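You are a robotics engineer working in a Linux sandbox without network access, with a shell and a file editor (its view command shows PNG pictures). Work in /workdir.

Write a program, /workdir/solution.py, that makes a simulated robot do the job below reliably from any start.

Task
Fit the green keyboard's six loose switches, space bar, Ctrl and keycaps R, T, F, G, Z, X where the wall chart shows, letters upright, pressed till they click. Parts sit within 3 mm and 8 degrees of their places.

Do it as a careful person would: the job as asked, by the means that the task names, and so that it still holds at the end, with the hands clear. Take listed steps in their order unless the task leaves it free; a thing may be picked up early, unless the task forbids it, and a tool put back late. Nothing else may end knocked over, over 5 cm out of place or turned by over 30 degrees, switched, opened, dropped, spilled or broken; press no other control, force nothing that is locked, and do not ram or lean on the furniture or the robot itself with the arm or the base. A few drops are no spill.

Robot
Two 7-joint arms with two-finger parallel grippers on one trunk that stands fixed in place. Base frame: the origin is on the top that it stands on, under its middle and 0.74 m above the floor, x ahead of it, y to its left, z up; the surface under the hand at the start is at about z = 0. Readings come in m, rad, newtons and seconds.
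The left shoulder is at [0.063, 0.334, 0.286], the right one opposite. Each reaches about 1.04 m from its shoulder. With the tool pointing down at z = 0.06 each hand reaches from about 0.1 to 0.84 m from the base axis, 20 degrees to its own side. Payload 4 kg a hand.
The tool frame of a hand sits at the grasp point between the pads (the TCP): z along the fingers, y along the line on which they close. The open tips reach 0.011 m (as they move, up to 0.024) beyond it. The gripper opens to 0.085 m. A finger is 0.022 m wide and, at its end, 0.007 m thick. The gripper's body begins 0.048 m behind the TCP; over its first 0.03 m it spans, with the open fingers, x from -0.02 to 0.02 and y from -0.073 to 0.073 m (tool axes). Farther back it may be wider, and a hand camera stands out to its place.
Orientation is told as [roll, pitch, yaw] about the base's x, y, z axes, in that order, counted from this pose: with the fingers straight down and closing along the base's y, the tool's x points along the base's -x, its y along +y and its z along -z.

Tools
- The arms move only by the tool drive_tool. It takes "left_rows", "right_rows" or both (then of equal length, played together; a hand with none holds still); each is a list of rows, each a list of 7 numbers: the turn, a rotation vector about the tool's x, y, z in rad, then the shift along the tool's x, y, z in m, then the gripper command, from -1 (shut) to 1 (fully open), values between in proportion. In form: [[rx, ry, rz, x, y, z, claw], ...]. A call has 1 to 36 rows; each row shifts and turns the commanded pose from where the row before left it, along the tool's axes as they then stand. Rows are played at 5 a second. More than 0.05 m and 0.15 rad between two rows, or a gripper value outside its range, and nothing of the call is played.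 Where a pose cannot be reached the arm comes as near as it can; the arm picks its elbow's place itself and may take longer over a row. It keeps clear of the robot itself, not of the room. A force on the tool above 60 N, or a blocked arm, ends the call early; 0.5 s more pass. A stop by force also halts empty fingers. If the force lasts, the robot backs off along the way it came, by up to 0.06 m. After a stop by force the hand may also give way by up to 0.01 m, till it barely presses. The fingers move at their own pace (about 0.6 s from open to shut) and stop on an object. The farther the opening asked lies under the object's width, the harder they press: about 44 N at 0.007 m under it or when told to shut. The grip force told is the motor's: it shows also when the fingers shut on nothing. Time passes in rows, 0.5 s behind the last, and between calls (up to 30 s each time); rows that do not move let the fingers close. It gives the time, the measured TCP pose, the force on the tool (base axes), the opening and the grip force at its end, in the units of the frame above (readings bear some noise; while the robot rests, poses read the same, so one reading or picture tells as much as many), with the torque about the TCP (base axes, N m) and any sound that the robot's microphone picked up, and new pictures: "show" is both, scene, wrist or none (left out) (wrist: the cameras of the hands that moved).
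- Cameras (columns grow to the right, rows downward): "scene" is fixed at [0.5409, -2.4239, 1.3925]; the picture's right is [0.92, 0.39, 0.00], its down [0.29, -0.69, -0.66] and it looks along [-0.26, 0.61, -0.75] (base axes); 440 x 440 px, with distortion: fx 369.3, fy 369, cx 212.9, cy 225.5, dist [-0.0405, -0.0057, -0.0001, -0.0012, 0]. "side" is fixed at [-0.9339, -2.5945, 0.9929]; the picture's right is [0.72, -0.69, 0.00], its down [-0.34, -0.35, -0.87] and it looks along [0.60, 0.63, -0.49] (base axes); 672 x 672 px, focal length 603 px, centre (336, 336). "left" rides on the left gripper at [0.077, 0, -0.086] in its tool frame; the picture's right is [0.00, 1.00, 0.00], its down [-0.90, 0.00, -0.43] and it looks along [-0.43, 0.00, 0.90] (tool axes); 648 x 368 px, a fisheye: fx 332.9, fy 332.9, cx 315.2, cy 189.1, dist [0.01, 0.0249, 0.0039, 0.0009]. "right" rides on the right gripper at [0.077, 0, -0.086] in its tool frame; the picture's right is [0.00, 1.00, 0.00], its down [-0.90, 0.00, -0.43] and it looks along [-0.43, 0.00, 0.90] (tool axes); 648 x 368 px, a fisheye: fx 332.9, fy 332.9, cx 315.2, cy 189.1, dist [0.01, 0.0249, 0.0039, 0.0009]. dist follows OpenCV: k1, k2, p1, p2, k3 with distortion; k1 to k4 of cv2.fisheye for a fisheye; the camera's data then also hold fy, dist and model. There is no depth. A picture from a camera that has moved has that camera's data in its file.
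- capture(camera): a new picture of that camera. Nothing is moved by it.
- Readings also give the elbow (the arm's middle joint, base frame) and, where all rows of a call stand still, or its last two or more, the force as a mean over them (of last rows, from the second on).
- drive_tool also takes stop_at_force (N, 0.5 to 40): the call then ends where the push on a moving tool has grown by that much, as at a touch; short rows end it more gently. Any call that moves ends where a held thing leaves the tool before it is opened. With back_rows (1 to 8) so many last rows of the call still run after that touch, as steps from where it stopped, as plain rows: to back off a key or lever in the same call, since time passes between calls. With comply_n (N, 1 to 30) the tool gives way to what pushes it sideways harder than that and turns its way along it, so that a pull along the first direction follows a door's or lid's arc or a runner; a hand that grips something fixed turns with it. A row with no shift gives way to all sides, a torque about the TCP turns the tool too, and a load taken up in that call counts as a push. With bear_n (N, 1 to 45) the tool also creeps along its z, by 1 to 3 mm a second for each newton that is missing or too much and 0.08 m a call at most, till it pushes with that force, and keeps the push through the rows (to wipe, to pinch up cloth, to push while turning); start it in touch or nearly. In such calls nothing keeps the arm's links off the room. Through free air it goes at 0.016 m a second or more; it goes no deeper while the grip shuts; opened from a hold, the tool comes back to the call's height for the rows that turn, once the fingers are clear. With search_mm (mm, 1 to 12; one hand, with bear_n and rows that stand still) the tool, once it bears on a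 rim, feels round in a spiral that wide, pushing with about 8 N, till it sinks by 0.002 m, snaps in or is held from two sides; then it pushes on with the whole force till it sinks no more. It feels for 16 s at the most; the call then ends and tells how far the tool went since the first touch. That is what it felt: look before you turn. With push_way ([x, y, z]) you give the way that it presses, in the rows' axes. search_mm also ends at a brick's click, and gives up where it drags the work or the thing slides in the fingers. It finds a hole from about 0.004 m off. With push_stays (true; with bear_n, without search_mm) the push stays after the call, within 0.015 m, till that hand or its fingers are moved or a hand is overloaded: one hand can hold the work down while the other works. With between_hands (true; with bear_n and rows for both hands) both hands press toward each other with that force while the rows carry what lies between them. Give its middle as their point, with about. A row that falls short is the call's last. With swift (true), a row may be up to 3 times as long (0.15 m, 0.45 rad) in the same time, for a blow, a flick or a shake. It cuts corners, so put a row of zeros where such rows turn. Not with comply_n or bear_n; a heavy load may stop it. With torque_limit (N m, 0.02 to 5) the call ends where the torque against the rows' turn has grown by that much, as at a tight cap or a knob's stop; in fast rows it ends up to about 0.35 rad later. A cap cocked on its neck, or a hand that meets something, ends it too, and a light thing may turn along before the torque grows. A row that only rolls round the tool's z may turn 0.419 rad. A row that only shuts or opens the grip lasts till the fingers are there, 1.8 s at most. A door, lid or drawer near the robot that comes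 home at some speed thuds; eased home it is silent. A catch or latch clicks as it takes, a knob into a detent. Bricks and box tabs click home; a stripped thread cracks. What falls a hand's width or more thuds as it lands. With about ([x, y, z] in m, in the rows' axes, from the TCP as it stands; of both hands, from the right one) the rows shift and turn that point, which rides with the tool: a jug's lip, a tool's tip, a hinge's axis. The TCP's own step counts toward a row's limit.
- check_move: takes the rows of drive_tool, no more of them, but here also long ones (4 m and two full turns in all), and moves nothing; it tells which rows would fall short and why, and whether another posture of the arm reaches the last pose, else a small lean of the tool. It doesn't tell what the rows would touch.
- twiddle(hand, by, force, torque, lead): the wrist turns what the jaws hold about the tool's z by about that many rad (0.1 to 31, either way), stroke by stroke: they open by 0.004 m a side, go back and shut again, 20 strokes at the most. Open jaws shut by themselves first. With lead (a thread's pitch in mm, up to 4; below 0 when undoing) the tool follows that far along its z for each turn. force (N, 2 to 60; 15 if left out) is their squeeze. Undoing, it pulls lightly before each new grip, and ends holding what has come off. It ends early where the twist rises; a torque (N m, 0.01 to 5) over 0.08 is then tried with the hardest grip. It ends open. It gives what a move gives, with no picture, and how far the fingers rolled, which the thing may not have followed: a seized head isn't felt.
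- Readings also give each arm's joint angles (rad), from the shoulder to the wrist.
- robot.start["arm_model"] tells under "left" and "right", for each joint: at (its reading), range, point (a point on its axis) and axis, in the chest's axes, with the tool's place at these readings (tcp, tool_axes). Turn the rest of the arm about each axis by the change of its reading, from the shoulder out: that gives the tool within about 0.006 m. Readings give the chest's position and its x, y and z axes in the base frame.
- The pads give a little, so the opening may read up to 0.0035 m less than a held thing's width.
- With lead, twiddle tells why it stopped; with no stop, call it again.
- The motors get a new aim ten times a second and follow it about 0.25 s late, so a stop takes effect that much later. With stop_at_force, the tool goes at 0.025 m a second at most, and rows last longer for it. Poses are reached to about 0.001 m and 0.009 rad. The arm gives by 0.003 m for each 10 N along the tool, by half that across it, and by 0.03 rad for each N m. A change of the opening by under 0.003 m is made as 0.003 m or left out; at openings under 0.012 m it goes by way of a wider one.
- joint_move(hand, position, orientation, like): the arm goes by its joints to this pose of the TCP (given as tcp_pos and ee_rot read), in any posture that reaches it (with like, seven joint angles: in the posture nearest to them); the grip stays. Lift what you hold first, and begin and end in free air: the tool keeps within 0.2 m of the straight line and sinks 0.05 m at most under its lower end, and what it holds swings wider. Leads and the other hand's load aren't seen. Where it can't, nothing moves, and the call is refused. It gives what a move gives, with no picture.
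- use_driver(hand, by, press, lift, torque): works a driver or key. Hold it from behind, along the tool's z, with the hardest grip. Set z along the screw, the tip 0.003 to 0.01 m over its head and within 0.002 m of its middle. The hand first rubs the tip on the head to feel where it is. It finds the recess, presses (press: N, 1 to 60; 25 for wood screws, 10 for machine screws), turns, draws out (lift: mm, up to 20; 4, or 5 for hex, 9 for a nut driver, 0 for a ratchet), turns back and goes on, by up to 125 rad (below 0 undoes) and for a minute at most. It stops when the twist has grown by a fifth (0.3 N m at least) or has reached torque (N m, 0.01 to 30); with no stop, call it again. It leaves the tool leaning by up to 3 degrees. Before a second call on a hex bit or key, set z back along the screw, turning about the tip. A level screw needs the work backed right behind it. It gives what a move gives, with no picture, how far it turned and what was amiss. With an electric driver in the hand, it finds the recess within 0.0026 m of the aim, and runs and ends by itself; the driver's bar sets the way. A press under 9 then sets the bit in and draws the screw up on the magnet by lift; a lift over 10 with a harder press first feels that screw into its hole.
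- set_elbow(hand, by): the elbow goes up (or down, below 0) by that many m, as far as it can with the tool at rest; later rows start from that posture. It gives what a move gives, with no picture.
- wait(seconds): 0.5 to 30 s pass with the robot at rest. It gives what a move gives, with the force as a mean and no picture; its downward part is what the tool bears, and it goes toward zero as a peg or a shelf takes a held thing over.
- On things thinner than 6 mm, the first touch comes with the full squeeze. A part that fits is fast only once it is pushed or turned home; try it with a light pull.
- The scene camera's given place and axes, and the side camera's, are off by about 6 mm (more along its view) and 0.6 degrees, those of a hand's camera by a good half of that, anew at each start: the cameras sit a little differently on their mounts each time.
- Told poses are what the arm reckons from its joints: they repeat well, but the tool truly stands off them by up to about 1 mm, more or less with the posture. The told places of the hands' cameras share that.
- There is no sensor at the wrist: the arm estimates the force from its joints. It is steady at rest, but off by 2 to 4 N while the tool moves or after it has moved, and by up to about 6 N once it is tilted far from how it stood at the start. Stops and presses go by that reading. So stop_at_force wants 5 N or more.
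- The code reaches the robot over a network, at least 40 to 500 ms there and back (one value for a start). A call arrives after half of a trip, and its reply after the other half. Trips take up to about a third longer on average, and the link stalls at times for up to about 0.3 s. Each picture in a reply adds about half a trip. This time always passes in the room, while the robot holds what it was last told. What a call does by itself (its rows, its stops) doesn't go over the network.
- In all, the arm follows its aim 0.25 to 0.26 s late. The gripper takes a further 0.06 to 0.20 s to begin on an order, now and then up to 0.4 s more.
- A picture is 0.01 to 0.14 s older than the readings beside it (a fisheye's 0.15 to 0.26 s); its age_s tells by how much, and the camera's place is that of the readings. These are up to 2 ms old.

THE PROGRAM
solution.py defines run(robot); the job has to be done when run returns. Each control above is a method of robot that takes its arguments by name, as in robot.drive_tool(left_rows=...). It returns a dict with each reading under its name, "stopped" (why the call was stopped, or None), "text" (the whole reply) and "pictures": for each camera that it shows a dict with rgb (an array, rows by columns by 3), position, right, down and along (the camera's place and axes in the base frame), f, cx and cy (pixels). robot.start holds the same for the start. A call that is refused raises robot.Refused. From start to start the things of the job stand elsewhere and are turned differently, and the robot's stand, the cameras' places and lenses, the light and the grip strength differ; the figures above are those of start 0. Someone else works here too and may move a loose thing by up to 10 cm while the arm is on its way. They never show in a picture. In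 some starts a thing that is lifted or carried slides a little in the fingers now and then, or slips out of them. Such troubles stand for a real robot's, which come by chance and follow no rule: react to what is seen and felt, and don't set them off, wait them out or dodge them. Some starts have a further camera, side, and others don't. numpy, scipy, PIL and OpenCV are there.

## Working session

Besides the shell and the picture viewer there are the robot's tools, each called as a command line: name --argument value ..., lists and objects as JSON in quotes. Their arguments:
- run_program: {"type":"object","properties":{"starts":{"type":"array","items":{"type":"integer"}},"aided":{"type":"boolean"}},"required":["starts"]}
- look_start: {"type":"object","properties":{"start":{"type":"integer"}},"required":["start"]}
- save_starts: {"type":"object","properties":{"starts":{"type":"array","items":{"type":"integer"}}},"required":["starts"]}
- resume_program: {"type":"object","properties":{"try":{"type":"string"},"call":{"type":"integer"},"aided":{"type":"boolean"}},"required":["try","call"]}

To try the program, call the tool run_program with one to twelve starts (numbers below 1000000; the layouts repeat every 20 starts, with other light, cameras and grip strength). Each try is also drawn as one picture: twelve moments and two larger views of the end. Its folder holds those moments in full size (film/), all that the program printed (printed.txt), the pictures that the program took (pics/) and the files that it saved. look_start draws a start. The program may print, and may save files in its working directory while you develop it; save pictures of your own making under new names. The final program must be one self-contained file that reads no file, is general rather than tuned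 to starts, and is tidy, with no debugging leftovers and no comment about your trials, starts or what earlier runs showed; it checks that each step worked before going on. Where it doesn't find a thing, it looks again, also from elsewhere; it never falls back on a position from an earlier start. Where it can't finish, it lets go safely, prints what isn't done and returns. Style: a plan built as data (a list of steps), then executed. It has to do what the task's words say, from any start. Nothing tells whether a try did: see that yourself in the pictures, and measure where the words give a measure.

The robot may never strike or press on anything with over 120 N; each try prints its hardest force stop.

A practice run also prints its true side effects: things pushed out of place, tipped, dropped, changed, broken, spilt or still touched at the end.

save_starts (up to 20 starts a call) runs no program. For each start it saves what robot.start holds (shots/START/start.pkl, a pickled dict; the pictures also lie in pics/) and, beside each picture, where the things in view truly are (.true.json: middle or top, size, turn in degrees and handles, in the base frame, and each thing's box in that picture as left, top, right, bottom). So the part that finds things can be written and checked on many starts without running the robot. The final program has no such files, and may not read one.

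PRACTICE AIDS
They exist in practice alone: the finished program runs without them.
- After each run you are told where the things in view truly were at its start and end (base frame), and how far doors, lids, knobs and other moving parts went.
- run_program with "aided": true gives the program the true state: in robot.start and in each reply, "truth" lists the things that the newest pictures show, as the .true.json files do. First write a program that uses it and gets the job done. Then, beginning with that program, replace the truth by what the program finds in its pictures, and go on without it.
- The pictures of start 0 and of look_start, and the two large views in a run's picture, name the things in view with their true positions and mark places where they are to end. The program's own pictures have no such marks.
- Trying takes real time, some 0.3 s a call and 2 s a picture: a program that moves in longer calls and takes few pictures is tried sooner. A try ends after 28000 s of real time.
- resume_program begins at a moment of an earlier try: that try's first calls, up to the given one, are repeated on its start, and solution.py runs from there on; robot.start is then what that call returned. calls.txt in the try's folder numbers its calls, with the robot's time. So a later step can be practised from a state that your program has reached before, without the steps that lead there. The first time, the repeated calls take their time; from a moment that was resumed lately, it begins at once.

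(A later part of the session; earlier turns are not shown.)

run_program --starts '[166,167,168,169,170,171,172,173,174,175,176,177]'

```text
start 166: the program ran to its end; ended at 1238 s after 749 calls; force stops 0; side effects: none; picture: runs/031_start166/film.png
truly, at the start (base frame, m): red key switch middle [0.386, -0.007, 0.01], turned -127.0 degrees; red key switch middle [0.385, -0.041, 0.01], turned -105.0 degrees; red key switch middle [0.386, -0.074, 0.01], turned -94.0 degrees; red key switch middle [0.419, -0.008, 0.01], turned -78.0 degrees; brown key switch middle [0.418, -0.039, 0.01], turned -81.0 degrees; brown key switch middle [0.417, -0.075, 0.01], turned -83.0 degrees; letter keycap middle [0.382, 0.145, 0.009], turned -71.0 degrees; letter keycap middle [0.38, 0.109, 0.009], turned -96.0 degrees; letter keycap middle [0.38, 0.077, 0.009], turned -75.0 degrees; letter keycap middle [0.417, 0.144, 0.009], turned -91.0 degrees; letter keycap middle [0.417, 0.109, 0.009], turned -75.0 degrees; letter keycap middle [0.414, 0.073, 0.009], turned -81.0 degrees; space bar middle [0.239, -0.323, 0.005], turned -97.0 degrees; control keycap middle [0.259, -0.176, 0.005], turned 153.0 degrees; kettle lid middle [0.611, 0.354, 0.215], turned to -0.0 degrees (shut 0.0, open 82.0); kettle switch middle [0.513, 0.302, 0.038], turned to 0.0 degrees (shut 0.0, open 14.0)
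truly, at the end (base frame, m): red key switch middle [0.313, -0.004, 0.014], turned -87.0 degrees; red key switch middle [0.314, -0.023, 0.014], turned -87.0 degrees; red key switch middle [0.315, -0.042, 0.014], turned -87.0 degrees; red key switch middle [0.316, -0.071, 0.014], turned -87.0 degrees; brown key switch middle [0.317, -0.099, 0.014], turned -87.0 degrees; brown key switch middle [0.293, 0.004, 0.014], turned -87.0 degrees; letter keycap middle [0.289, 0.099, 0.028], turned -85.0 degrees; letter keycap middle [0.29, 0.08, 0.028], turned -86.0 degrees; letter keycap middle [0.27, 0.094, 0.028], turned -88.0 degrees; letter keycap middle [0.271, 0.075, 0.028], turned -87.0 degrees; letter keycap middle [0.249, 0.14, 0.028], turned -88.0 degrees; letter keycap middle [0.25, 0.121, 0.028], turned -88.0 degrees; space bar middle [0.234, 0.061, 0.028], turned 89.0 degrees; control keycap middle [0.228, 0.18, 0.028], turned -91.0 degrees; home key socket middle [0.317, -0.099, 0.007], slid to -0.0 (shut 0.0, open 0.0); page up key socket middle [0.298, -0.1, 0.007], slid to -0.0 (shut 0.0, open 0.0)
truly, parts that move: kettle lid turns from 0 (shut) to 82 (open) degrees: -0 at the start, -0 to -0 on the way, -0 at the end; kettle switch turns from 0 (shut) to 14 (open) degrees: 0 at the start, 0 to 0 on the way, 0 at the end; home key socket slides from 0 (shut) to 0 (open) mm: -0 at the start, -0 to -0 on the way, -0 at the end; right key socket slides from 0 (shut) to 0 (open) mm: -0 at the start, -0 to -0 on the way, -0 at the end; end key socket slides from 0 (shut) to 0 (open) mm: -0 at the start, -0 to -0 on the way, -0 at the end; switch stem slides from 0 (shut) to 3 (open) mm: -0 at the start, -0 to 3.2 on the way, -0 at the end; back key socket slides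 from 0 (shut) to 0 (open) mm: -0 at the start, -0 to -0 on the way, -0 at the end; backslash key socket slides from 0 (shut) to 0 (open) mm: -0 at the start, -0 to -0 on the way, -0 at the end
fit the Ctrl keycap: the jaws closed on nothing
fit the G keycap: the keyboard cannot be measured
All parts are fitted.

start 167: the program ran to its end; ended at 1098 s after 651 calls; force stops 0; side effects: none; picture: runs/031_start167/film.png
truly, at the start (base frame, m): red key switch middle [0.35, 0.025, 0.01], turned -121.0 degrees; red key switch middle [0.352, -0.01, 0.01], turned -99.0 degrees; red key switch middle [0.356, -0.042, 0.01], turned -88.0 degrees; red key switch middle [0.382, 0.027, 0.01], turned -72.0 degrees; brown key switch middle [0.385, -0.004, 0.01], turned -75.0 degrees; brown key switch middle [0.388, -0.04, 0.01], turned -77.0 degrees; letter keycap middle [0.326, 0.186, 0.009], turned -69.0 degrees; letter keycap middle [0.325, 0.15, 0.009], turned -95.0 degrees; letter keycap middle [0.325, 0.118, 0.009], turned -74.0 degrees; letter keycap middle [0.361, 0.186, 0.009], turned -89.0 degrees; letter keycap middle [0.362, 0.151, 0.009], turned -74.0 degrees; letter keycap middle [0.36, 0.115, 0.009], turned -80.0 degrees; space bar middle [0.21, -0.184, 0.005], turned 88.0 degrees; control keycap middle [0.335, -0.102, 0.005], turned 112.0 degrees; kettle lid middle [0.561, 0.404, 0.215], turned to -0.0 degrees (shut 0.0, open 82.0); lid middle [0.66, 0.2, 0.21], turned -90.0 degrees
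truly, at the end (base frame, m): red key switch middle [0.269, -0.02, 0.014], turned -87.0 degrees; red key switch middle [0.265, 0.047, 0.014], turned -87.0 degrees; red key switch middle [0.266, 0.028, 0.014], turned -87.0 degrees; red key switch middle [0.267, 0.009, 0.014], turned -87.0 degrees; brown key switch middle [0.27, -0.048, 0.014], turned -86.0 degrees; brown key switch middle [0.246, 0.055, 0.014], turned -87.0 degrees; letter keycap middle [0.24, 0.15, 0.028], turned -87.0 degrees; letter keycap middle [0.242, 0.131, 0.028], turned -88.0 degrees; letter keycap middle [0.222, 0.144, 0.028], turned -87.0 degrees; letter keycap middle [0.223, 0.125, 0.028], turned -88.0 degrees; letter keycap middle [0.2, 0.191, 0.028], turned -86.0 degrees; letter keycap middle [0.201, 0.172, 0.028], turned -85.0 degrees; space bar middle [0.186, 0.111, 0.028], turned 90.0 degrees; control keycap middle [0.179, 0.23, 0.028], turned -90.0 degrees; home key socket middle [0.27, -0.048, 0.007], slid to -0.0 (shut 0.0, open 0.0); page up key socket middle [0.251, -0.049, 0.007], slid to -0.0 (shut 0.0, open 0.0)
truly, parts that move: kettle lid turns from 0 (shut) to 82 (open) degrees: -0 at the start, -0 to -0 on the way, -0 at the end; desk fan vanes turns from 0 (shut) to 180 (open) degrees: 0 at the start, 0 to 0 on the way, 0 at the end; page up key socket slides from 0 (shut) to 0 (open) mm: -0 at the start, -0 to -0 on the way, -0 at the end; page down key socket slides from 0 (shut) to 0 (open) mm: -0 at the start, -0 to -0 on the way, -0 at the end; back key socket slides from 0 (shut) to 0 (open) mm: -0 at the start, -0 to 0.1 on the way, 0.1 at the end; backslash key socket slides from 0 (shut) to 0 (open) mm: -0 at the start, -0 to -0 on the way, -0 at the end;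 shift key socket slides from 0 (shut) to 0 (open) mm: -0 at the start, -0 to -0 on the way, -0 at the end; quote key socket slides from 0 (shut) to 0 (open) mm: -0 at the start, -0 to -0 on the way, -0 at the end
All parts are fitted.

start 168: the program ran to its end; ended at 939 s after 634 calls; force stops 0; side effects: none; picture: runs/031_start168/film.png
truly, at the start (base frame, m): red key switch middle [0.336, 0.091, 0.01], turned -122.0 degrees; red key switch middle [0.338, 0.057, 0.01], turned -100.0 degrees; red key switch middle [0.341, 0.024, 0.01], turned -89.0 degrees; red key switch middle [0.368, 0.092, 0.01], turned -73.0 degrees; brown key switch middle [0.37, 0.062, 0.01], turned -76.0 degrees; brown key switch middle [0.373, 0.026, 0.01], turned -78.0 degrees; letter keycap middle [0.34, 0.255, 0.009], turned -67.0 degrees; letter keycap middle [0.341, 0.219, 0.009], turned -92.0 degrees; letter keycap middle [0.343, 0.186, 0.009], turned -71.0 degrees; letter keycap middle [0.375, 0.256, 0.009], turned -87.0 degrees; letter keycap middle [0.378, 0.221, 0.009], turned -71.0 degrees; letter keycap middle [0.377, 0.185, 0.009], turned -77.0 degrees; space bar middle [0.192, -0.129, 0.005], turned 28.0 degrees; control keycap middle [0.296, -0.113, 0.005], turned -111.0 degrees; kettle lid middle [0.561, 0.455, 0.215], turned to -0.0 degrees (shut 0.0, open 82.0); desk fan vanes middle [0.504, 0.712, 0.265], turned to 0.0 degrees (shut 0.0, open 180.0)
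truly, at the end (base frame, m): red key switch middle [0.266, 0.055, 0.014], turned -88.0 degrees; red key switch middle [0.266, 0.074, 0.014], turned -88.0 degrees; red key switch middle [0.265, 0.093, 0.014], turned -88.0 degrees; red key switch middle [0.267, 0.027, 0.014], turned -88.0 degrees; brown key switch middle [0.246, 0.102, 0.014], turned -88.0 degrees; brown key switch middle [0.268, -0.002, 0.014], turned -88.0 degrees; letter keycap middle [0.242, 0.197, 0.028], turned -88.0 degrees; letter keycap middle [0.243, 0.178, 0.028], turned -88.0 degrees; letter keycap middle [0.223, 0.191, 0.028], turned -88.0 degrees; letter keycap middle [0.224, 0.172, 0.028], turned -88.0 degrees; letter keycap middle [0.203, 0.238, 0.028], turned -88.0 degrees; letter keycap middle [0.203, 0.219, 0.028], turned -88.0 degrees; space bar middle [0.186, 0.159, 0.028], turned 89.0 degrees; control keycap middle [0.182, 0.278, 0.028], turned -91.0 degrees; home key socket middle [0.268, -0.002, 0.007], slid to -0.0 (shut 0.0, open 0.0); page up key socket middle [0.249, -0.002, 0.007], slid to -0.0 (shut 0.0, open 0.0)
truly, parts that move: kettle lid turns from 0 (shut) to 82 (open) degrees: -0 at the start, -0 to -0 on the way, -0 at the end; desk fan vanes turns from 0 (shut) to 180 (open) degrees: 0 at the start, 0 to 0 on the way, 0 at the end; volume down button slides from 0 (shut) to 2 (open) mm: -0 at the start, -0 to -0 on the way, -0 at the end; page down key socket slides from 0 (shut) to 0 (open) mm: -0 at the start, -0 to -0 on the way, -0 at the end; page up key socket slides from 0 (shut) to 0 (open) mm: -0 at the start, -0 to -0 on the way, -0 at the end; back key socket slides from 0 (shut) to 0 (open) mm: -0 at the start, -0 to -0 on the way, -0 at the end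; backslash key socket slides from 0 (shut) to 0 (open) mm: -0 at the start, -0 to -0 on the way, -0 at the end; quote key socket slides from 0 (shut) to 0 (open) mm: -0 at the start, -0 to -0 on the way, -0 at the end
fit the R keycap: something is in the fingers' way
All parts are fitted.

start 169: the program ran to its end; ended at 984 s after 612 calls; force stops 0; side effects: none; picture: runs/031_start169/film.png
truly, at the start (base frame, m): red key switch middle [0.382, 0.011, 0.01], turned -115.0 degrees; red key switch middle [0.387, -0.023, 0.01], turned -93.0 degrees; red key switch middle [0.395, -0.055, 0.01], turned -82.0 degrees; red key switch middle [0.414, 0.016, 0.01], turned -66.0 degrees; brown key switch middle [0.419, -0.014, 0.01], turned -69.0 degrees; brown key switch middle [0.426, -0.05, 0.01], turned -71.0 degrees; letter keycap middle [0.385, 0.18, 0.009], turned -65.0 degrees; letter keycap middle [0.386, 0.144, 0.009], turned -91.0 degrees; letter keycap middle [0.389, 0.111, 0.009], turned -70.0 degrees; letter keycap middle [0.419, 0.182, 0.009], turned -85.0 degrees; letter keycap middle [0.423, 0.147, 0.009], turned -69.0 degrees; letter keycap middle [0.424, 0.111, 0.009], turned -76.0 degrees; space bar middle [0.206, -0.225, 0.005], turned -1.0 degrees; control keycap middle [0.319, -0.154, 0.005], turned -74.0 degrees; kettle lid middle [0.611, 0.354, 0.215], turned to -0.0 degrees (shut 0.0, open 82.0); kettle switch middle [0.513, 0.302, 0.038], turned to 0.0 degrees (shut 0.0, open 14.0)
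truly, at the end (base frame, m): red key switch middle [0.316, -0.007, 0.014], turned -88.0 degrees; red key switch middle [0.316, -0.026, 0.014], turned -88.0 degrees; red key switch middle [0.317, -0.045, 0.014], turned -88.0 degrees; red key switch middle [0.318, -0.073, 0.014], turned -88.0 degrees; brown key switch middle [0.319, -0.102, 0.014], turned -88.0 degrees; brown key switch middle [0.296, 0.002, 0.014], turned -88.0 degrees; letter keycap middle [0.292, 0.097, 0.028], turned -89.0 degrees; letter keycap middle [0.293, 0.078, 0.028], turned -89.0 degrees; letter keycap middle [0.273, 0.091, 0.028], turned -88.0 degrees; letter keycap middle [0.274, 0.073, 0.028], turned -87.0 degrees; letter keycap middle [0.252, 0.138, 0.028], turned -88.0 degrees; letter keycap middle [0.253, 0.119, 0.028], turned -89.0 degrees; space bar middle [0.237, 0.059, 0.028], turned 90.0 degrees; control keycap middle [0.232, 0.178, 0.028], turned -91.0 degrees; home key socket middle [0.319, -0.102, 0.007], slid to -0.0 (shut 0.0, open 0.0); page up key socket middle [0.301, -0.102, 0.007], slid to -0.0 (shut 0.0, open 0.0)
truly, parts that move: kettle lid turns from 0 (shut) to 82 (open) degrees: -0 at the start, -0 to -0 on the way, -0 at the end; kettle switch turns from 0 (shut) to 14 (open) degrees: 0 at the start, 0 to 0 on the way, 0 at the end; home key socket slides from 0 (shut) to 0 (open) mm: -0 at the start, -0 to 0.1 on the way, -0 at the end; right key socket slides from 0 (shut) to 0 (open) mm: -0 at the start, -0 to -0 on the way, -0 at the end; end key socket slides from 0 (shut) to 0 (open) mm: -0 at the start, -0 to -0 on the way, -0 at the end; back key socket slides from 0 (shut) to 0 (open) mm: -0 at the start, -0 to 0.1 on the way, 0.1 at the end; backslash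 key socket slides from 0 (shut) to 0 (open) mm: -0 at the start, -0 to -0 on the way, -0 at the end; quote key socket slides from 0 (shut) to 0 (open) mm: -0 at the start, -0 to -0 on the way, -0 at the end
All parts are fitted.

start 170: the program ran to its end; ended at 1530 s after 774 calls; force stops 0; side effects: none; picture: runs/031_start170/film.png
truly, at the start (base frame, m): red key switch middle [0.338, 0.119, 0.01], turned -118.0 degrees; red key switch middle [0.342, 0.085, 0.01], turned -96.0 degrees; red key switch middle [0.348, 0.053, 0.01], turned -85.0 degrees; red key switch middle [0.37, 0.123, 0.01], turned -69.0 degrees; brown key switch middle [0.374, 0.092, 0.01], turned -72.0 degrees; brown key switch middle [0.379, 0.056, 0.01], turned -74.0 degrees; letter keycap middle [0.339, 0.262, 0.009], turned -73.0 degrees; letter keycap middle [0.336, 0.226, 0.009], turned -99.0 degrees; letter keycap middle [0.334, 0.193, 0.009], turned -78.0 degrees; letter keycap middle [0.374, 0.259, 0.009], turned -93.0 degrees; letter keycap middle [0.373, 0.224, 0.009], turned -77.0 degrees; letter keycap middle [0.368, 0.188, 0.009], turned -84.0 degrees; space bar middle [0.344, -0.068, 0.005], turned -112.0 degrees; control keycap middle [0.258, -0.06, 0.005], turned 119.0 degrees; kettle lid middle [0.561, 0.454, 0.215], turned to -0.0 degrees (shut 0.0, open 82.0); kettle middle [0.56, 0.426, 0.114], turned -90.0 degrees
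truly, at the end (base frame, m): red key switch middle [0.267, 0.057, 0.014], turned -88.0 degrees; red key switch middle [0.266, 0.076, 0.014], turned -88.0 degrees; red key switch middle [0.265, 0.095, 0.014], turned -88.0 degrees; red key switch middle [0.268, 0.029, 0.014], turned -87.0 degrees; brown key switch middle [0.246, 0.104, 0.014], turned -88.0 degrees; brown key switch middle [0.269, 0.0, 0.014], turned 92.0 degrees; letter keycap middle [0.242, 0.199, 0.028], turned -87.0 degrees; letter keycap middle [0.242, 0.18, 0.028], turned -88.0 degrees; letter keycap middle [0.223, 0.193, 0.028], turned -87.0 degrees; letter keycap middle [0.224, 0.174, 0.028], turned -88.0 degrees; letter keycap middle [0.202, 0.24, 0.028], turned -89.0 degrees; letter keycap middle [0.203, 0.221, 0.028], turned -88.0 degrees; space bar middle [0.186, 0.161, 0.028], turned -90.0 degrees; control keycap middle [0.181, 0.279, 0.028], turned -90.0 degrees; home key socket middle [0.269, 0.0, 0.007], slid to -0.0 (shut 0.0, open 0.0); page up key socket middle [0.25, -0.001, 0.007], slid to -0.0 (shut 0.0, open 0.0)
truly, parts that move: kettle lid turns from 0 (shut) to 82 (open) degrees: -0 at the start, -0 to -0 on the way, -0 at the end; desk fan vanes turns from 0 (shut) to 180 (open) degrees: 0 at the start, 0 to 0 on the way, 0 at the end; volume down button slides from 0 (shut) to 2 (open) mm: -0 at the start, -0 to -0 on the way, -0 at the end; page down key socket slides from 0 (shut) to 0 (open) mm: -0 at the start, -0 to -0 on the way, -0 at the end; page up key socket slides from 0 (shut) to 0 (open) mm: -0 at the start, -0 to -0 on the way, -0 at the end; switch stem slides from 0 (shut) to 3 (open) mm: -0 at the start, -0 to 3.2 on the way, -0 at the end; back key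 socket slides from 0 (shut) to 0 (open) mm: -0 at the start, -0 to -0 on the way, -0 at the end; backslash key socket slides from 0 (shut) to 0 (open) mm: -0 at the start, -0 to -0 on the way, -0 at the end
fit the brown switch on Home: the right arm stopped: stopped in row 4 (right hand): the held thing left the tool
All parts are fitted.

start 171: the program ran to its end; ended at 1073 s after 655 calls; force stops 0; side effects: none; picture: runs/031_start171/film.png
truly, at the start (base frame, m): red key switch middle [0.36, 0.095, 0.01], turned -129.0 degrees; red key switch middle [0.358, 0.06, 0.01], turned -107.0 degrees; red key switch middle [0.357, 0.028, 0.01], turned -96.0 degrees; red key switch middle [0.393, 0.092, 0.01], turned -80.0 degrees; brown key switch middle [0.391, 0.061, 0.01], turned -83.0 degrees; brown key switch middle [0.389, 0.025, 0.01], turned -85.0 degrees; letter keycap middle [0.339, 0.262, 0.009], turned -73.0 degrees; letter keycap middle [0.336, 0.226, 0.009], turned -99.0 degrees; letter keycap middle [0.334, 0.194, 0.009], turned -78.0 degrees; letter keycap middle [0.374, 0.259, 0.009], turned -93.0 degrees; letter keycap middle [0.373, 0.224, 0.009], turned -77.0 degrees; letter keycap middle [0.368, 0.188, 0.009], turned -84.0 degrees; space bar middle [0.206, -0.15, 0.005], turned 56.0 degrees; control keycap middle [0.415, -0.033, 0.005], turned -72.0 degrees; kettle lid middle [0.561, 0.455, 0.215], turned to -0.0 degrees (shut 0.0, open 82.0); keycap middle [0.47, 0.02, 0.028], turned -81.0 degrees
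truly, at the end (base frame, m): red key switch middle [0.266, 0.056, 0.014], turned -88.0 degrees; red key switch middle [0.265, 0.075, 0.014], turned -88.0 degrees; red key switch middle [0.265, 0.094, 0.014], turned -88.0 degrees; red key switch middle [0.267, 0.027, 0.014], turned -88.0 degrees; brown key switch middle [0.245, 0.103, 0.014], turned -88.0 degrees; brown key switch middle [0.269, -0.001, 0.014], turned -88.0 degrees; letter keycap middle [0.241, 0.197, 0.028], turned -88.0 degrees; letter keycap middle [0.242, 0.178, 0.028], turned -88.0 degrees; letter keycap middle [0.223, 0.192, 0.028], turned -88.0 degrees; letter keycap middle [0.223, 0.173, 0.028], turned -88.0 degrees; letter keycap middle [0.202, 0.239, 0.028], turned -88.0 degrees; letter keycap middle [0.202, 0.22, 0.028], turned -88.0 degrees; space bar middle [0.186, 0.16, 0.028], turned 89.0 degrees; control keycap middle [0.181, 0.278, 0.028], turned -91.0 degrees; home key socket middle [0.269, -0.001, 0.007], slid to -0.0 (shut 0.0, open 0.0); page up key socket middle [0.25, -0.002, 0.007], slid to -0.0 (shut 0.0, open 0.0)
truly, parts that move: kettle lid turns from 0 (shut) to 82 (open) degrees: -0 at the start, -0 to -0 on the way, -0 at the end; desk fan vanes turns from 0 (shut) to 180 (open) degrees: 0 at the start, 0 to 0 on the way, 0 at the end; volume down button slides from 0 (shut) to 2 (open) mm: -0 at the start, -0 to -0 on the way, -0 at the end; page down key socket slides from 0 (shut) to 0 (open) mm: -0 at the start, -0 to -0 on the way, -0 at the end; page up key socket slides from 0 (shut) to 0 (open) mm: -0 at the start, -0 to -0 on the way, -0 at the end; back key socket slides from 0 (shut) to 0 (open) mm: -0 at the start, -0 to 0.1 on the way, 0.1 at the end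; backslash key socket slides from 0 (shut) to 0 (open) mm: -0 at the start, -0 to -0 on the way, -0 at the end; quote key socket slides from 0 (shut) to 0 (open) mm: -0 at the start, -0 to -0 on the way, -0 at the end
fit the F keycap: something is in the fingers' way
All parts are fitted.

start 172: the program ran to its end; ended at 991 s after 656 calls; force stops 0; side effects: none; picture: runs/031_start172/film.png
truly, at the start (base frame, m): red key switch middle [0.336, 0.031, 0.01], turned -123.0 degrees; red key switch middle [0.337, -0.004, 0.01], turned -102.0 degrees; red key switch middle [0.339, -0.036, 0.01], turned -91.0 degrees; red key switch middle [0.368, 0.031, 0.01], turned -74.0 degrees; brown key switch middle [0.369, 0.0, 0.01], turned -77.0 degrees; brown key switch middle [0.371, -0.036, 0.01], turned -79.0 degrees; letter keycap middle [0.338, 0.173, 0.009], turned -69.0 degrees; letter keycap middle [0.337, 0.137, 0.009], turned -94.0 degrees; letter keycap middle [0.338, 0.105, 0.009], turned -73.0 degrees; letter keycap middle [0.373, 0.173, 0.009], turned -89.0 degrees; letter keycap middle [0.374, 0.138, 0.009], turned -73.0 degrees; letter keycap middle [0.373, 0.102, 0.009], turned -79.0 degrees; space bar middle [0.222, -0.207, 0.005], turned -157.0 degrees; control keycap middle [0.176, -0.128, 0.005], turned -36.0 degrees; kettle lid middle [0.561, 0.404, 0.215], turned to -0.0 degrees (shut 0.0, open 82.0); lid middle [0.66, 0.2, 0.21], turned -90.0 degrees
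truly, at the end (base frame, m): red key switch middle [0.266, 0.044, 0.014], turned -87.0 degrees; red key switch middle [0.267, 0.025, 0.014], turned -87.0 degrees; red key switch middle [0.268, 0.006, 0.014], turned -87.0 degrees; red key switch middle [0.27, -0.022, 0.014], turned -87.0 degrees; brown key switch middle [0.271, -0.051, 0.014], turned -87.0 degrees; brown key switch middle [0.247, 0.053, 0.014], turned -87.0 degrees; letter keycap middle [0.242, 0.148, 0.028], turned -88.0 degrees; letter keycap middle [0.243, 0.129, 0.028], turned -88.0 degrees; letter keycap middle [0.224, 0.142, 0.028], turned -87.0 degrees; letter keycap middle [0.225, 0.123, 0.028], turned -87.0 degrees; letter keycap middle [0.202, 0.188, 0.028], turned -88.0 degrees; letter keycap middle [0.203, 0.169, 0.028], turned -91.0 degrees; space bar middle [0.187, 0.109, 0.028], turned -91.0 degrees; control keycap middle [0.181, 0.228, 0.028], turned -90.0 degrees; home key socket middle [0.271, -0.051, 0.007], slid to -0.0 (shut 0.0, open 0.0); page up key socket middle [0.252, -0.052, 0.007], slid to -0.0 (shut 0.0, open 0.0)
truly, parts that move: kettle lid turns from 0 (shut) to 82 (open) degrees: -0 at the start, -0 to -0 on the way, -0 at the end; desk fan vanes turns from 0 (shut) to 180 (open) degrees: 0 at the start, 0 to 0 on the way, 0 at the end; page up key socket slides from 0 (shut) to 0 (open) mm: -0 at the start, -0 to -0 on the way, -0 at the end; page down key socket slides from 0 (shut) to 0 (open) mm: -0 at the start, -0 to -0 on the way, -0 at the end; switch stem slides from 0 (shut) to 3 (open) mm: -0 at the start, -0 to 3.2 on the way, -0 at the end; back key socket slides from 0 (shut) to 0 (open) mm: -0 at the start, -0 to -0 on the way, -0 at the end; home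 key socket slides from 0 (shut) to 0 (open) mm: -0 at the start, -0 to -0 on the way, -0 at the end; quote key socket slides from 0 (shut) to 0 (open) mm: -0 at the start, -0 to -0 on the way, -0 at the end
All parts are fitted.

start 173: the program ran to its end; ended at 1248 s after 643 calls; force stops 0; side effects: none; picture: runs/031_start173/film.png
truly, at the start (base frame, m): red key switch middle [0.385, 0.054, 0.01], turned -122.0 degrees; red key switch middle [0.386, 0.02, 0.01], turned -101.0 degrees; red key switch middle [0.389, -0.013, 0.01], turned -90.0 degrees; red key switch middle [0.417, 0.055, 0.01], turned -73.0 degrees; brown key switch middle [0.419, 0.025, 0.01], turned -76.0 degrees; brown key switch middle [0.421, -0.012, 0.01], turned -78.0 degrees; letter keycap middle [0.383, 0.237, 0.009], turned -61.0 degrees; letter keycap middle [0.387, 0.201, 0.009], turned -87.0 degrees; letter keycap middle [0.392, 0.169, 0.009], turned -66.0 degrees; letter keycap middle [0.418, 0.241, 0.009], turned -81.0 degrees; letter keycap middle [0.423, 0.207, 0.009], turned -66.0 degrees; letter keycap middle [0.426, 0.171, 0.009], turned -72.0 degrees; space bar middle [0.397, -0.151, 0.005], turned -40.0 degrees; control keycap middle [0.233, -0.24, 0.005], turned 151.0 degrees; kettle lid middle [0.611, 0.404, 0.215], turned to -0.0 degrees (shut 0.0, open 82.0); kettle middle [0.61, 0.376, 0.114], turned -90.0 degrees
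truly, at the end (base frame, m): red key switch middle [0.314, 0.045, 0.014], turned -87.0 degrees; red key switch middle [0.317, -0.021, 0.014], turned -87.0 degrees; red key switch middle [0.315, 0.026, 0.014], turned -87.0 degrees; red key switch middle [0.316, 0.008, 0.014], turned -87.0 degrees; brown key switch middle [0.319, -0.049, 0.014], turned -87.0 degrees; brown key switch middle [0.295, 0.054, 0.014], turned -87.0 degrees; letter keycap middle [0.29, 0.149, 0.028], turned -87.0 degrees; letter keycap middle [0.291, 0.13, 0.028], turned -87.0 degrees; letter keycap middle [0.271, 0.143, 0.028], turned -87.0 degrees; letter keycap middle [0.272, 0.124, 0.028], turned -87.0 degrees; letter keycap middle [0.25, 0.19, 0.028], turned -87.0 degrees; letter keycap middle [0.251, 0.171, 0.028], turned -87.0 degrees; space bar middle [0.235, 0.11, 0.028], turned -90.0 degrees; control keycap middle [0.229, 0.229, 0.028], turned -90.0 degrees; switch stem middle [0.317, -0.021, 0.021], slid to -0.0 (shut 0.0, open 0.003); page up key socket middle [0.3, -0.05, 0.007], slid to -0.0 (shut 0.0, open 0.0)
truly, parts that move: kettle lid turns from 0 (shut) to 82 (open) degrees: -0 at the start, -0 to -0 on the way, -0 at the end; switch stem slides from 0 (shut) to 3 (open) mm: -0 at the start, -0 to 3.2 on the way, -0 at the end; desk fan vanes turns from 0 (shut) to 180 (open) degrees: 0 at the start, 0 to 0 on the way, 0 at the end; right key socket slides from 0 (shut) to 0 (open) mm: -0 at the start, -0 to -0 on the way, -0 at the end; end key socket slides from 0 (shut) to 0 (open) mm: -0 at the start, -0 to -0 on the way, -0 at the end; back key socket slides from 0 (shut) to 0 (open) mm: -0 at the start, -0 to -0 on the way, -0 at the end; backslash key socket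 slides from 0 (shut) to 0 (open) mm: -0 at the start, -0 to -0 on the way, -0 at the end; quote key socket slides from 0 (shut) to 0 (open) mm: -0 at the start, -0 to -0 on the way, -0 at the end
All parts are fitted.

start 174: the program ran to its end; ended at 979 s after 595 calls; force stops 0; side effects: none; picture: runs/031_start174/film.png
truly, at the start (base frame, m): red key switch middle [0.388, 0.019, 0.01], turned -118.0 degrees; red key switch middle [0.392, -0.015, 0.01], turned -96.0 degrees; red key switch middle [0.398, -0.047, 0.01], turned -85.0 degrees; red key switch middle [0.42, 0.023, 0.01], turned -69.0 degrees; brown key switch middle [0.424, -0.008, 0.01], turned -72.0 degrees; brown key switch middle [0.429, -0.044, 0.01], turned -74.0 degrees; letter keycap middle [0.381, 0.169, 0.009], turned -70.0 degrees; letter keycap middle [0.379, 0.133, 0.009], turned -96.0 degrees; letter keycap middle [0.379, 0.101, 0.009], turned -75.0 degrees; letter keycap middle [0.416, 0.168, 0.009], turned -90.0 degrees; letter keycap middle [0.416, 0.133, 0.009], turned -75.0 degrees; letter keycap middle [0.414, 0.097, 0.009], turned -81.0 degrees; space bar middle [0.349, -0.217, 0.005], turned 128.0 degrees; control keycap middle [0.365, -0.129, 0.005], turned 86.0 degrees; keycap middle [0.52, -0.08, 0.028], turned -81.0 degrees; keycap middle [0.515, -0.05, 0.028], turned -81.0 degrees
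truly, at the end (base frame, m): red key switch middle [0.315, -0.006, 0.014], turned -88.0 degrees; red key switch middle [0.316, -0.025, 0.014], turned -88.0 degrees; red key switch middle [0.317, -0.044, 0.014], turned -88.0 degrees; red key switch middle [0.318, -0.072, 0.014], turned -88.0 degrees; brown key switch middle [0.319, -0.101, 0.014], turned -87.0 degrees; brown key switch middle [0.296, 0.003, 0.014], turned -88.0 degrees; letter keycap middle [0.292, 0.098, 0.028], turned -88.0 degrees; letter keycap middle [0.293, 0.079, 0.028], turned -88.0 degrees; letter keycap middle [0.273, 0.092, 0.028], turned -88.0 degrees; letter keycap middle [0.274, 0.073, 0.028], turned -88.0 degrees; letter keycap middle [0.253, 0.139, 0.028], turned -88.0 degrees; letter keycap middle [0.253, 0.12, 0.028], turned -88.0 degrees; space bar middle [0.237, 0.06, 0.028], turned 90.0 degrees; control keycap middle [0.232, 0.178, 0.028], turned -91.0 degrees; home key socket middle [0.319, -0.101, 0.007], slid to -0.0 (shut 0.0, open 0.0); page up key socket middle [0.3, -0.102, 0.007], slid to -0.0 (shut 0.0, open 0.0)
truly, parts that move: home key socket slides from 0 (shut) to 0 (open) mm: -0 at the start, -0 to -0 on the way, -0 at the end; right key socket slides from 0 (shut) to 0 (open) mm: -0 at the start, -0 to -0 on the way, -0 at the end; end key socket slides from 0 (shut) to 0 (open) mm: -0 at the start, -0 to -0 on the way, -0 at the end; back key socket slides from 0 (shut) to 0 (open) mm: -0 at the start, -0 to 0.1 on the way, 0.1 at the end; backslash key socket slides from 0 (shut) to 0 (open) mm: -0 at the start, -0 to -0 on the way, -0 at the end; quote key socket slides from 0 (shut) to 0 (open) mm: -0 at the start, -0 to -0 on the way, -0 at the end; shift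 key socket slides from 0 (shut) to 0 (open) mm: -0 at the start, -0 to -0 on the way, -0 at the end; close bracket key socket slides from 0 (shut) to 0 (open) mm: -0 at the start, -0 to -0 on the way, -0 at the end
fit the X keycap: something is in the fingers' way
All parts are fitted.

start 175: the program ran to its end; ended at 2183 s after 1235 calls; force stops 0; side effects: none; picture: runs/031_start175/film.png
truly, at the start (base frame, m): red key switch middle [0.4, -0.013, 0.01], turned -132.0 degrees; red key switch middle [0.396, -0.048, 0.01], turned -110.0 degrees; red key switch middle [0.394, -0.08, 0.01], turned -99.0 degrees; red key switch middle [0.433, -0.018, 0.01], turned -83.0 degrees; brown key switch middle [0.429, -0.048, 0.01], turned -86.0 degrees; brown key switch middle [0.425, -0.084, 0.01], turned -88.0 degrees; letter keycap middle [0.389, 0.162, 0.009], turned -73.0 degrees; letter keycap middle [0.386, 0.126, 0.009], turned -99.0 degrees; letter keycap middle [0.384, 0.094, 0.009], turned -78.0 degrees; letter keycap middle [0.424, 0.159, 0.009], turned -93.0 degrees; letter keycap middle [0.423, 0.124, 0.009], turned -77.0 degrees; letter keycap middle [0.418, 0.088, 0.009], turned -84.0 degrees; space bar middle [0.287, -0.212, 0.005], turned 65.0 degrees; control keycap middle [0.324, -0.347, 0.005], turned 83.0 degrees; kettle lid middle [0.611, 0.355, 0.215], turned to -0.0 degrees (shut 0.0, open 82.0); rechargeable battery middle [0.53, -0.252, 0.007], turned -82.0 degrees
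truly, at the end (base frame, m): red key switch middle [0.316, -0.025, 0.014], turned -87.0 degrees; red key switch middle [0.315, -0.006, 0.014], turned -87.0 degrees; red key switch middle [0.317, -0.044, 0.014], turned -87.0 degrees; red key switch middle [0.318, -0.073, 0.014], turned 3.0 degrees; brown key switch middle [0.32, -0.101, 0.014], turned -87.0 degrees; brown key switch middle [0.295, 0.002, 0.014], turned 3.0 degrees; letter keycap middle [0.29, 0.097, 0.028], turned -85.0 degrees; letter keycap middle [0.291, 0.078, 0.028], turned -88.0 degrees; letter keycap middle [0.272, 0.091, 0.028], turned -87.0 degrees; letter keycap middle [0.273, 0.072, 0.028], turned -87.0 degrees; letter keycap middle [0.25, 0.138, 0.028], turned -82.0 degrees; letter keycap middle [0.251, 0.119, 0.028], turned -88.0 degrees; space bar middle [0.235, 0.059, 0.028], turned -91.0 degrees; control keycap middle [0.229, 0.177, 0.028], turned -90.0 degrees; home key socket middle [0.32, -0.101, 0.007], slid to -0.0 (shut 0.0, open 0.0); page up key socket middle [0.301, -0.102, 0.007], slid to -0.0 (shut 0.0, open 0.0)
truly, parts that move: kettle lid turns from 0 (shut) to 82 (open) degrees: -0 at the start, -0 to -0 on the way, -0 at the end; home key socket slides from 0 (shut) to 0 (open) mm: -0 at the start, -0 to -0 on the way, -0 at the end; right key socket slides from 0 (shut) to 0 (open) mm: -0 at the start, -0 to -0 on the way, -0 at the end; end key socket slides from 0 (shut) to 0 (open) mm: -0 at the start, -0 to -0 on the way, -0 at the end; back key socket slides from 0 (shut) to 0 (open) mm: -0 at the start, -0 to -0 on the way, -0 at the end; quote key socket slides from 0 (shut) to 0 (open) mm: -0 at the start, -0 to -0 on the way, -0 at the end; shift key socket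 slides from 0 (shut) to 0 (open) mm: -0 at the start, -0 to -0 on the way, -0 at the end; enter key socket slides from 0 (shut) to 0 (open) mm: -0 at the start, -0 to -0 on the way, -0 at the end
fit the red switch on Back: the right arm stopped: stopped in row 5 (right hand): the held thing left the tool
fit the red switch on Back: the right arm stopped: stopped in row 8 (right hand): the held thing left the tool
fit the brown switch on O: the right arm stopped: stopped in row 6 (right hand): the held thing left the tool
fit the G keycap: the keyboard cannot be measured
fit the G keycap: the right arm stopped: stopped in row 6 (right hand): the held thing left the tool
fit the G keycap: the G is no longer where it was
fit the G keycap: the G is no longer where it was
fit the G keycap: the G is no longer where it was
fit the G keycap: something is in the fingers' way
fit the G keycap: the jaws closed on nothing
All parts are fitted.

start 176: the program ran to its end; ended at 1011 s after 630 calls; force stops 0; side effects: none; picture: runs/031_start176/film.png
truly, at the start (base frame, m): red key switch middle [0.339, 0.054, 0.01], turned -119.0 degrees; red key switch middle [0.342, 0.02, 0.01], turned -97.0 degrees; red key switch middle [0.347, -0.012, 0.01], turned -86.0 degrees; red key switch middle [0.371, 0.057, 0.01], turned -70.0 degrees; brown key switch middle [0.374, 0.027, 0.01], turned -73.0 degrees; brown key switch middle [0.379, -0.009, 0.01], turned -75.0 degrees; letter keycap middle [0.339, 0.207, 0.009], turned -69.0 degrees; letter keycap middle [0.338, 0.171, 0.009], turned -95.0 degrees; letter keycap middle [0.339, 0.139, 0.009], turned -74.0 degrees; letter keycap middle [0.374, 0.207, 0.009], turned -89.0 degrees; letter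 keycap middle [0.375, 0.172, 0.009], turned -73.0 degrees; letter keycap middle [0.373, 0.136, 0.009], turned -80.0 degrees; space bar middle [0.243, -0.214, 0.005], turned -173.0 degrees; control keycap middle [0.352, -0.099, 0.005], turned 108.0 degrees; kettle lid middle [0.561, 0.404, 0.215], turned to -0.0 degrees (shut 0.0, open 82.0); kettle middle [0.56, 0.376, 0.114], turned -90.0 degrees
truly, at the end (base frame, m): red key switch middle [0.267, 0.044, 0.014], turned -88.0 degrees; red key switch middle [0.267, 0.025, 0.014], turned -88.0 degrees; red key switch middle [0.269, -0.022, 0.014], turned -88.0 degrees; red key switch middle [0.268, 0.006, 0.014], turned -88.0 degrees; brown key switch middle [0.271, -0.051, 0.014], turned -88.0 degrees; brown key switch middle [0.247, 0.053, 0.014], turned -88.0 degrees; letter keycap middle [0.243, 0.148, 0.028], turned -88.0 degrees; letter keycap middle [0.244, 0.129, 0.028], turned -89.0 degrees; letter keycap middle [0.224, 0.142, 0.028], turned -88.0 degrees; letter keycap middle [0.225, 0.123, 0.028], turned -88.0 degrees; letter keycap middle [0.203, 0.189, 0.028], turned -88.0 degrees; letter keycap middle [0.204, 0.17, 0.028], turned -87.0 degrees; space bar middle [0.188, 0.11, 0.028], turned -91.0 degrees; control keycap middle [0.183, 0.228, 0.028], turned -91.0 degrees; home key socket middle [0.271, -0.051, 0.007], slid to -0.0 (shut 0.0, open 0.0); page up key socket middle [0.252, -0.052, 0.007], slid to -0.0 (shut 0.0, open 0.0)
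truly, parts that move: kettle lid turns from 0 (shut) to 82 (open) degrees: -0 at the start, -0 to -0 on the way, -0 at the end; desk fan vanes turns from 0 (shut) to 180 (open) degrees: 0 at the start, 0 to 0 on the way, 0 at the end; page down key socket slides from 0 (shut) to 0 (open) mm: -0 at the start, -0 to -0 on the way, -0 at the end; page up key socket slides from 0 (shut) to 0 (open) mm: -0 at the start, -0 to -0 on the way, -0 at the end; switch stem slides from 0 (shut) to 3 (open) mm: -0 at the start, -0 to 3.2 on the way, -0 at the end; back key socket slides from 0 (shut) to 0 (open) mm: -0 at the start, -0 to 0.3 on the way, -0 at the end; backslash key socket slides from 0 (shut) to 0 (open) mm: -0 at the start, -0 to -0 on the way, -0 at the end; quote key socket slides from 0 (shut) to 0 (open) mm: -0 at the start, -0 to -0 on the way, -0 at the end
fit the R keycap: something is in the fingers' way
All parts are fitted.

start 177: the program ran to its end; ended at 1055 s after 656 calls; force stops 0; side effects: none; picture: runs/031_start177/film.png
truly, at the start (base frame, m): red key switch middle [0.387, 0.049, 0.01], turned -107.0 degrees; red key switch middle [0.397, 0.016, 0.01], turned -85.0 degrees; red key switch middle [0.409, -0.015, 0.01], turned -74.0 degrees; red key switch middle [0.418, 0.058, 0.01], turned -58.0 degrees; brown key switch middle [0.427, 0.029, 0.01], turned -61.0 degrees; brown key switch middle [0.439, -0.005, 0.01], turned -63.0 degrees; letter keycap middle [0.376, 0.257, 0.009], turned -67.0 degrees; letter keycap middle [0.376, 0.221, 0.009], turned -93.0 degrees; letter keycap middle [0.377, 0.189, 0.009], turned -72.0 degrees; letter keycap middle [0.411, 0.258, 0.009], turned -87.0 degrees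; letter keycap middle [0.413, 0.223, 0.009], turned -72.0 degrees; letter keycap middle [0.412, 0.187, 0.009], turned -78.0 degrees; space bar middle [0.337, -0.144, 0.005], turned -49.0 degrees; control keycap middle [0.228, -0.138, 0.005], turned 26.0 degrees; kettle lid middle [0.611, 0.455, 0.215], turned to -0.0 degrees (shut 0.0, open 82.0); lid middle [0.71, 0.25, 0.21], turned -90.0 degrees
truly, at the end (base frame, m): red key switch middle [0.313, 0.093, 0.014], turned -88.0 degrees; red key switch middle [0.313, 0.074, 0.014], turned -88.0 degrees; red key switch middle [0.315, 0.026, 0.014], turned -88.0 degrees; red key switch middle [0.314, 0.055, 0.014], turned 2.0 degrees; brown key switch middle [0.316, -0.002, 0.014], turned -88.0 degrees; brown key switch middle [0.293, 0.102, 0.014], turned -88.0 degrees; letter keycap middle [0.29, 0.196, 0.028], turned -89.0 degrees; letter keycap middle [0.291, 0.177, 0.028], turned -88.0 degrees; letter keycap middle [0.271, 0.191, 0.028], turned -88.0 degrees; letter keycap middle [0.272, 0.172, 0.028], turned -88.0 degrees; letter keycap middle [0.251, 0.238, 0.028], turned -88.0 degrees; letter keycap middle [0.251, 0.219, 0.028], turned -88.0 degrees; space bar middle [0.234, 0.159, 0.028], turned -90.0 degrees; control keycap middle [0.23, 0.278, 0.028], turned -91.0 degrees; home key socket middle [0.316, -0.002, 0.007], slid to -0.0 (shut 0.0, open 0.0); page up key socket middle [0.297, -0.003, 0.007], slid to -0.0 (shut 0.0, open 0.0)
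truly, parts that move: kettle lid turns from 0 (shut) to 82 (open) degrees: -0 at the start, -0 to -0 on the way, -0 at the end; home key socket slides from 0 (shut) to 0 (open) mm: -0 at the start, -0 to -0 on the way, -0 at the end; volume down button slides from 0 (shut) to 2 (open) mm: -0 at the start, -0 to -0 on the way, -0 at the end; right key socket slides from 0 (shut) to 0 (open) mm: -0 at the start, -0 to -0 on the way, -0 at the end; end key socket slides from 0 (shut) to 0 (open) mm: -0 at the start, -0 to -0 on the way, -0 at the end; back key socket slides from 0 (shut) to 0 (open) mm: -0 at the start, -0 to 0.1 on the way, 0.1 at the end; backslash key socket slides from 0 (shut) to 0 (open) mm: -0 at the start, -0 to -0 on the way, -0 at the end; quote key socket slides from 0 (shut) to 0 (open) mm: -0 at the start, -0 to -0 on the way, -0 at the end
fit the red switch on =: the right arm stopped: stopped in row 13 (right hand): the held thing left the tool
All parts are fitted.
```

```bash
cd /workdir; ls; wc -l src/*.py solution.py; cat mk.sh; cat show.sh; ls runs | tail -30
```

```text
base.py
cal0.npy
chk.py
dev.py
drops.py
ev.py
ev2.py
ev3.py
ev4.py
ev5.py
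ev6.py
ev7.py
ex.py
exlib.py
hull.py
ik.py
look1.py
lump.py
lump2.py
lump3.py
lump4.py
mk.sh
mkset.py
mos.py
pics
prep.py
rel2.py
rolls.py
rolls2.py
runs
sc.py
seq.py
shots
show.sh
solution.py
src
src_ctx10
src_ctx11a
src_ctx3
src_ctx4
src_ctx5
src_ctx6
src_ctx7
src_ctx8
st.py
st2.py
start0
t1.py
t2.py
t3.py
t4.py
t5.py
t6.py
t7.py
t8.py
v
vis.py
   313 src/a_core.py
   237 src/b_keyboard.py
   298 src/c_parts.py
    55 src/d_chart.py
   192 src/e_grasps.py
   100 src/e_strays.py
     1 src/ex.py
    28 src/ex_drop.py
     4 src/ex_let.py
    49 src/ex_scan.py
    31 src/exlib.py
   807 src/f_job.py
    59 src/g_plan.py
  2093 solution.py
  4267 total
if [ "$1" = final ]; then cat src/[a-h]_*.py | grep -v '# dbg$' > solution.py
else cat src/[a-h]_*.py src/exlib.py src/${1:-ex}.py > solution.py; fi
python -c "import solution"
# usage: show.sh run_start  'kind key'
awk -v k="== $2 " '/ == /{p=index($0,k)>0} p' runs/$1/log.txt | grep -v " kb \| off turn\| shut \|  hold\| set \|press" | sed 's/np.float64//g' | grep -v " change \|   in \|   in2 \| seen [A-Za-z]* (" | cut -c1-${3:-230}
029_start161
029_start162
029_start163
029_start164
029_start165
029_start178
030_start103
030_start107
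030_start112
030_start114
030_start115
030_start116
030_start151
030_start160
030_start161
030_start162
030_start163
030_start178
031_start166
031_start167
031_start168
031_start169
031_start170
031_start171
031_start172
031_start173
031_start174
031_start175
031_start176
031_start177
```

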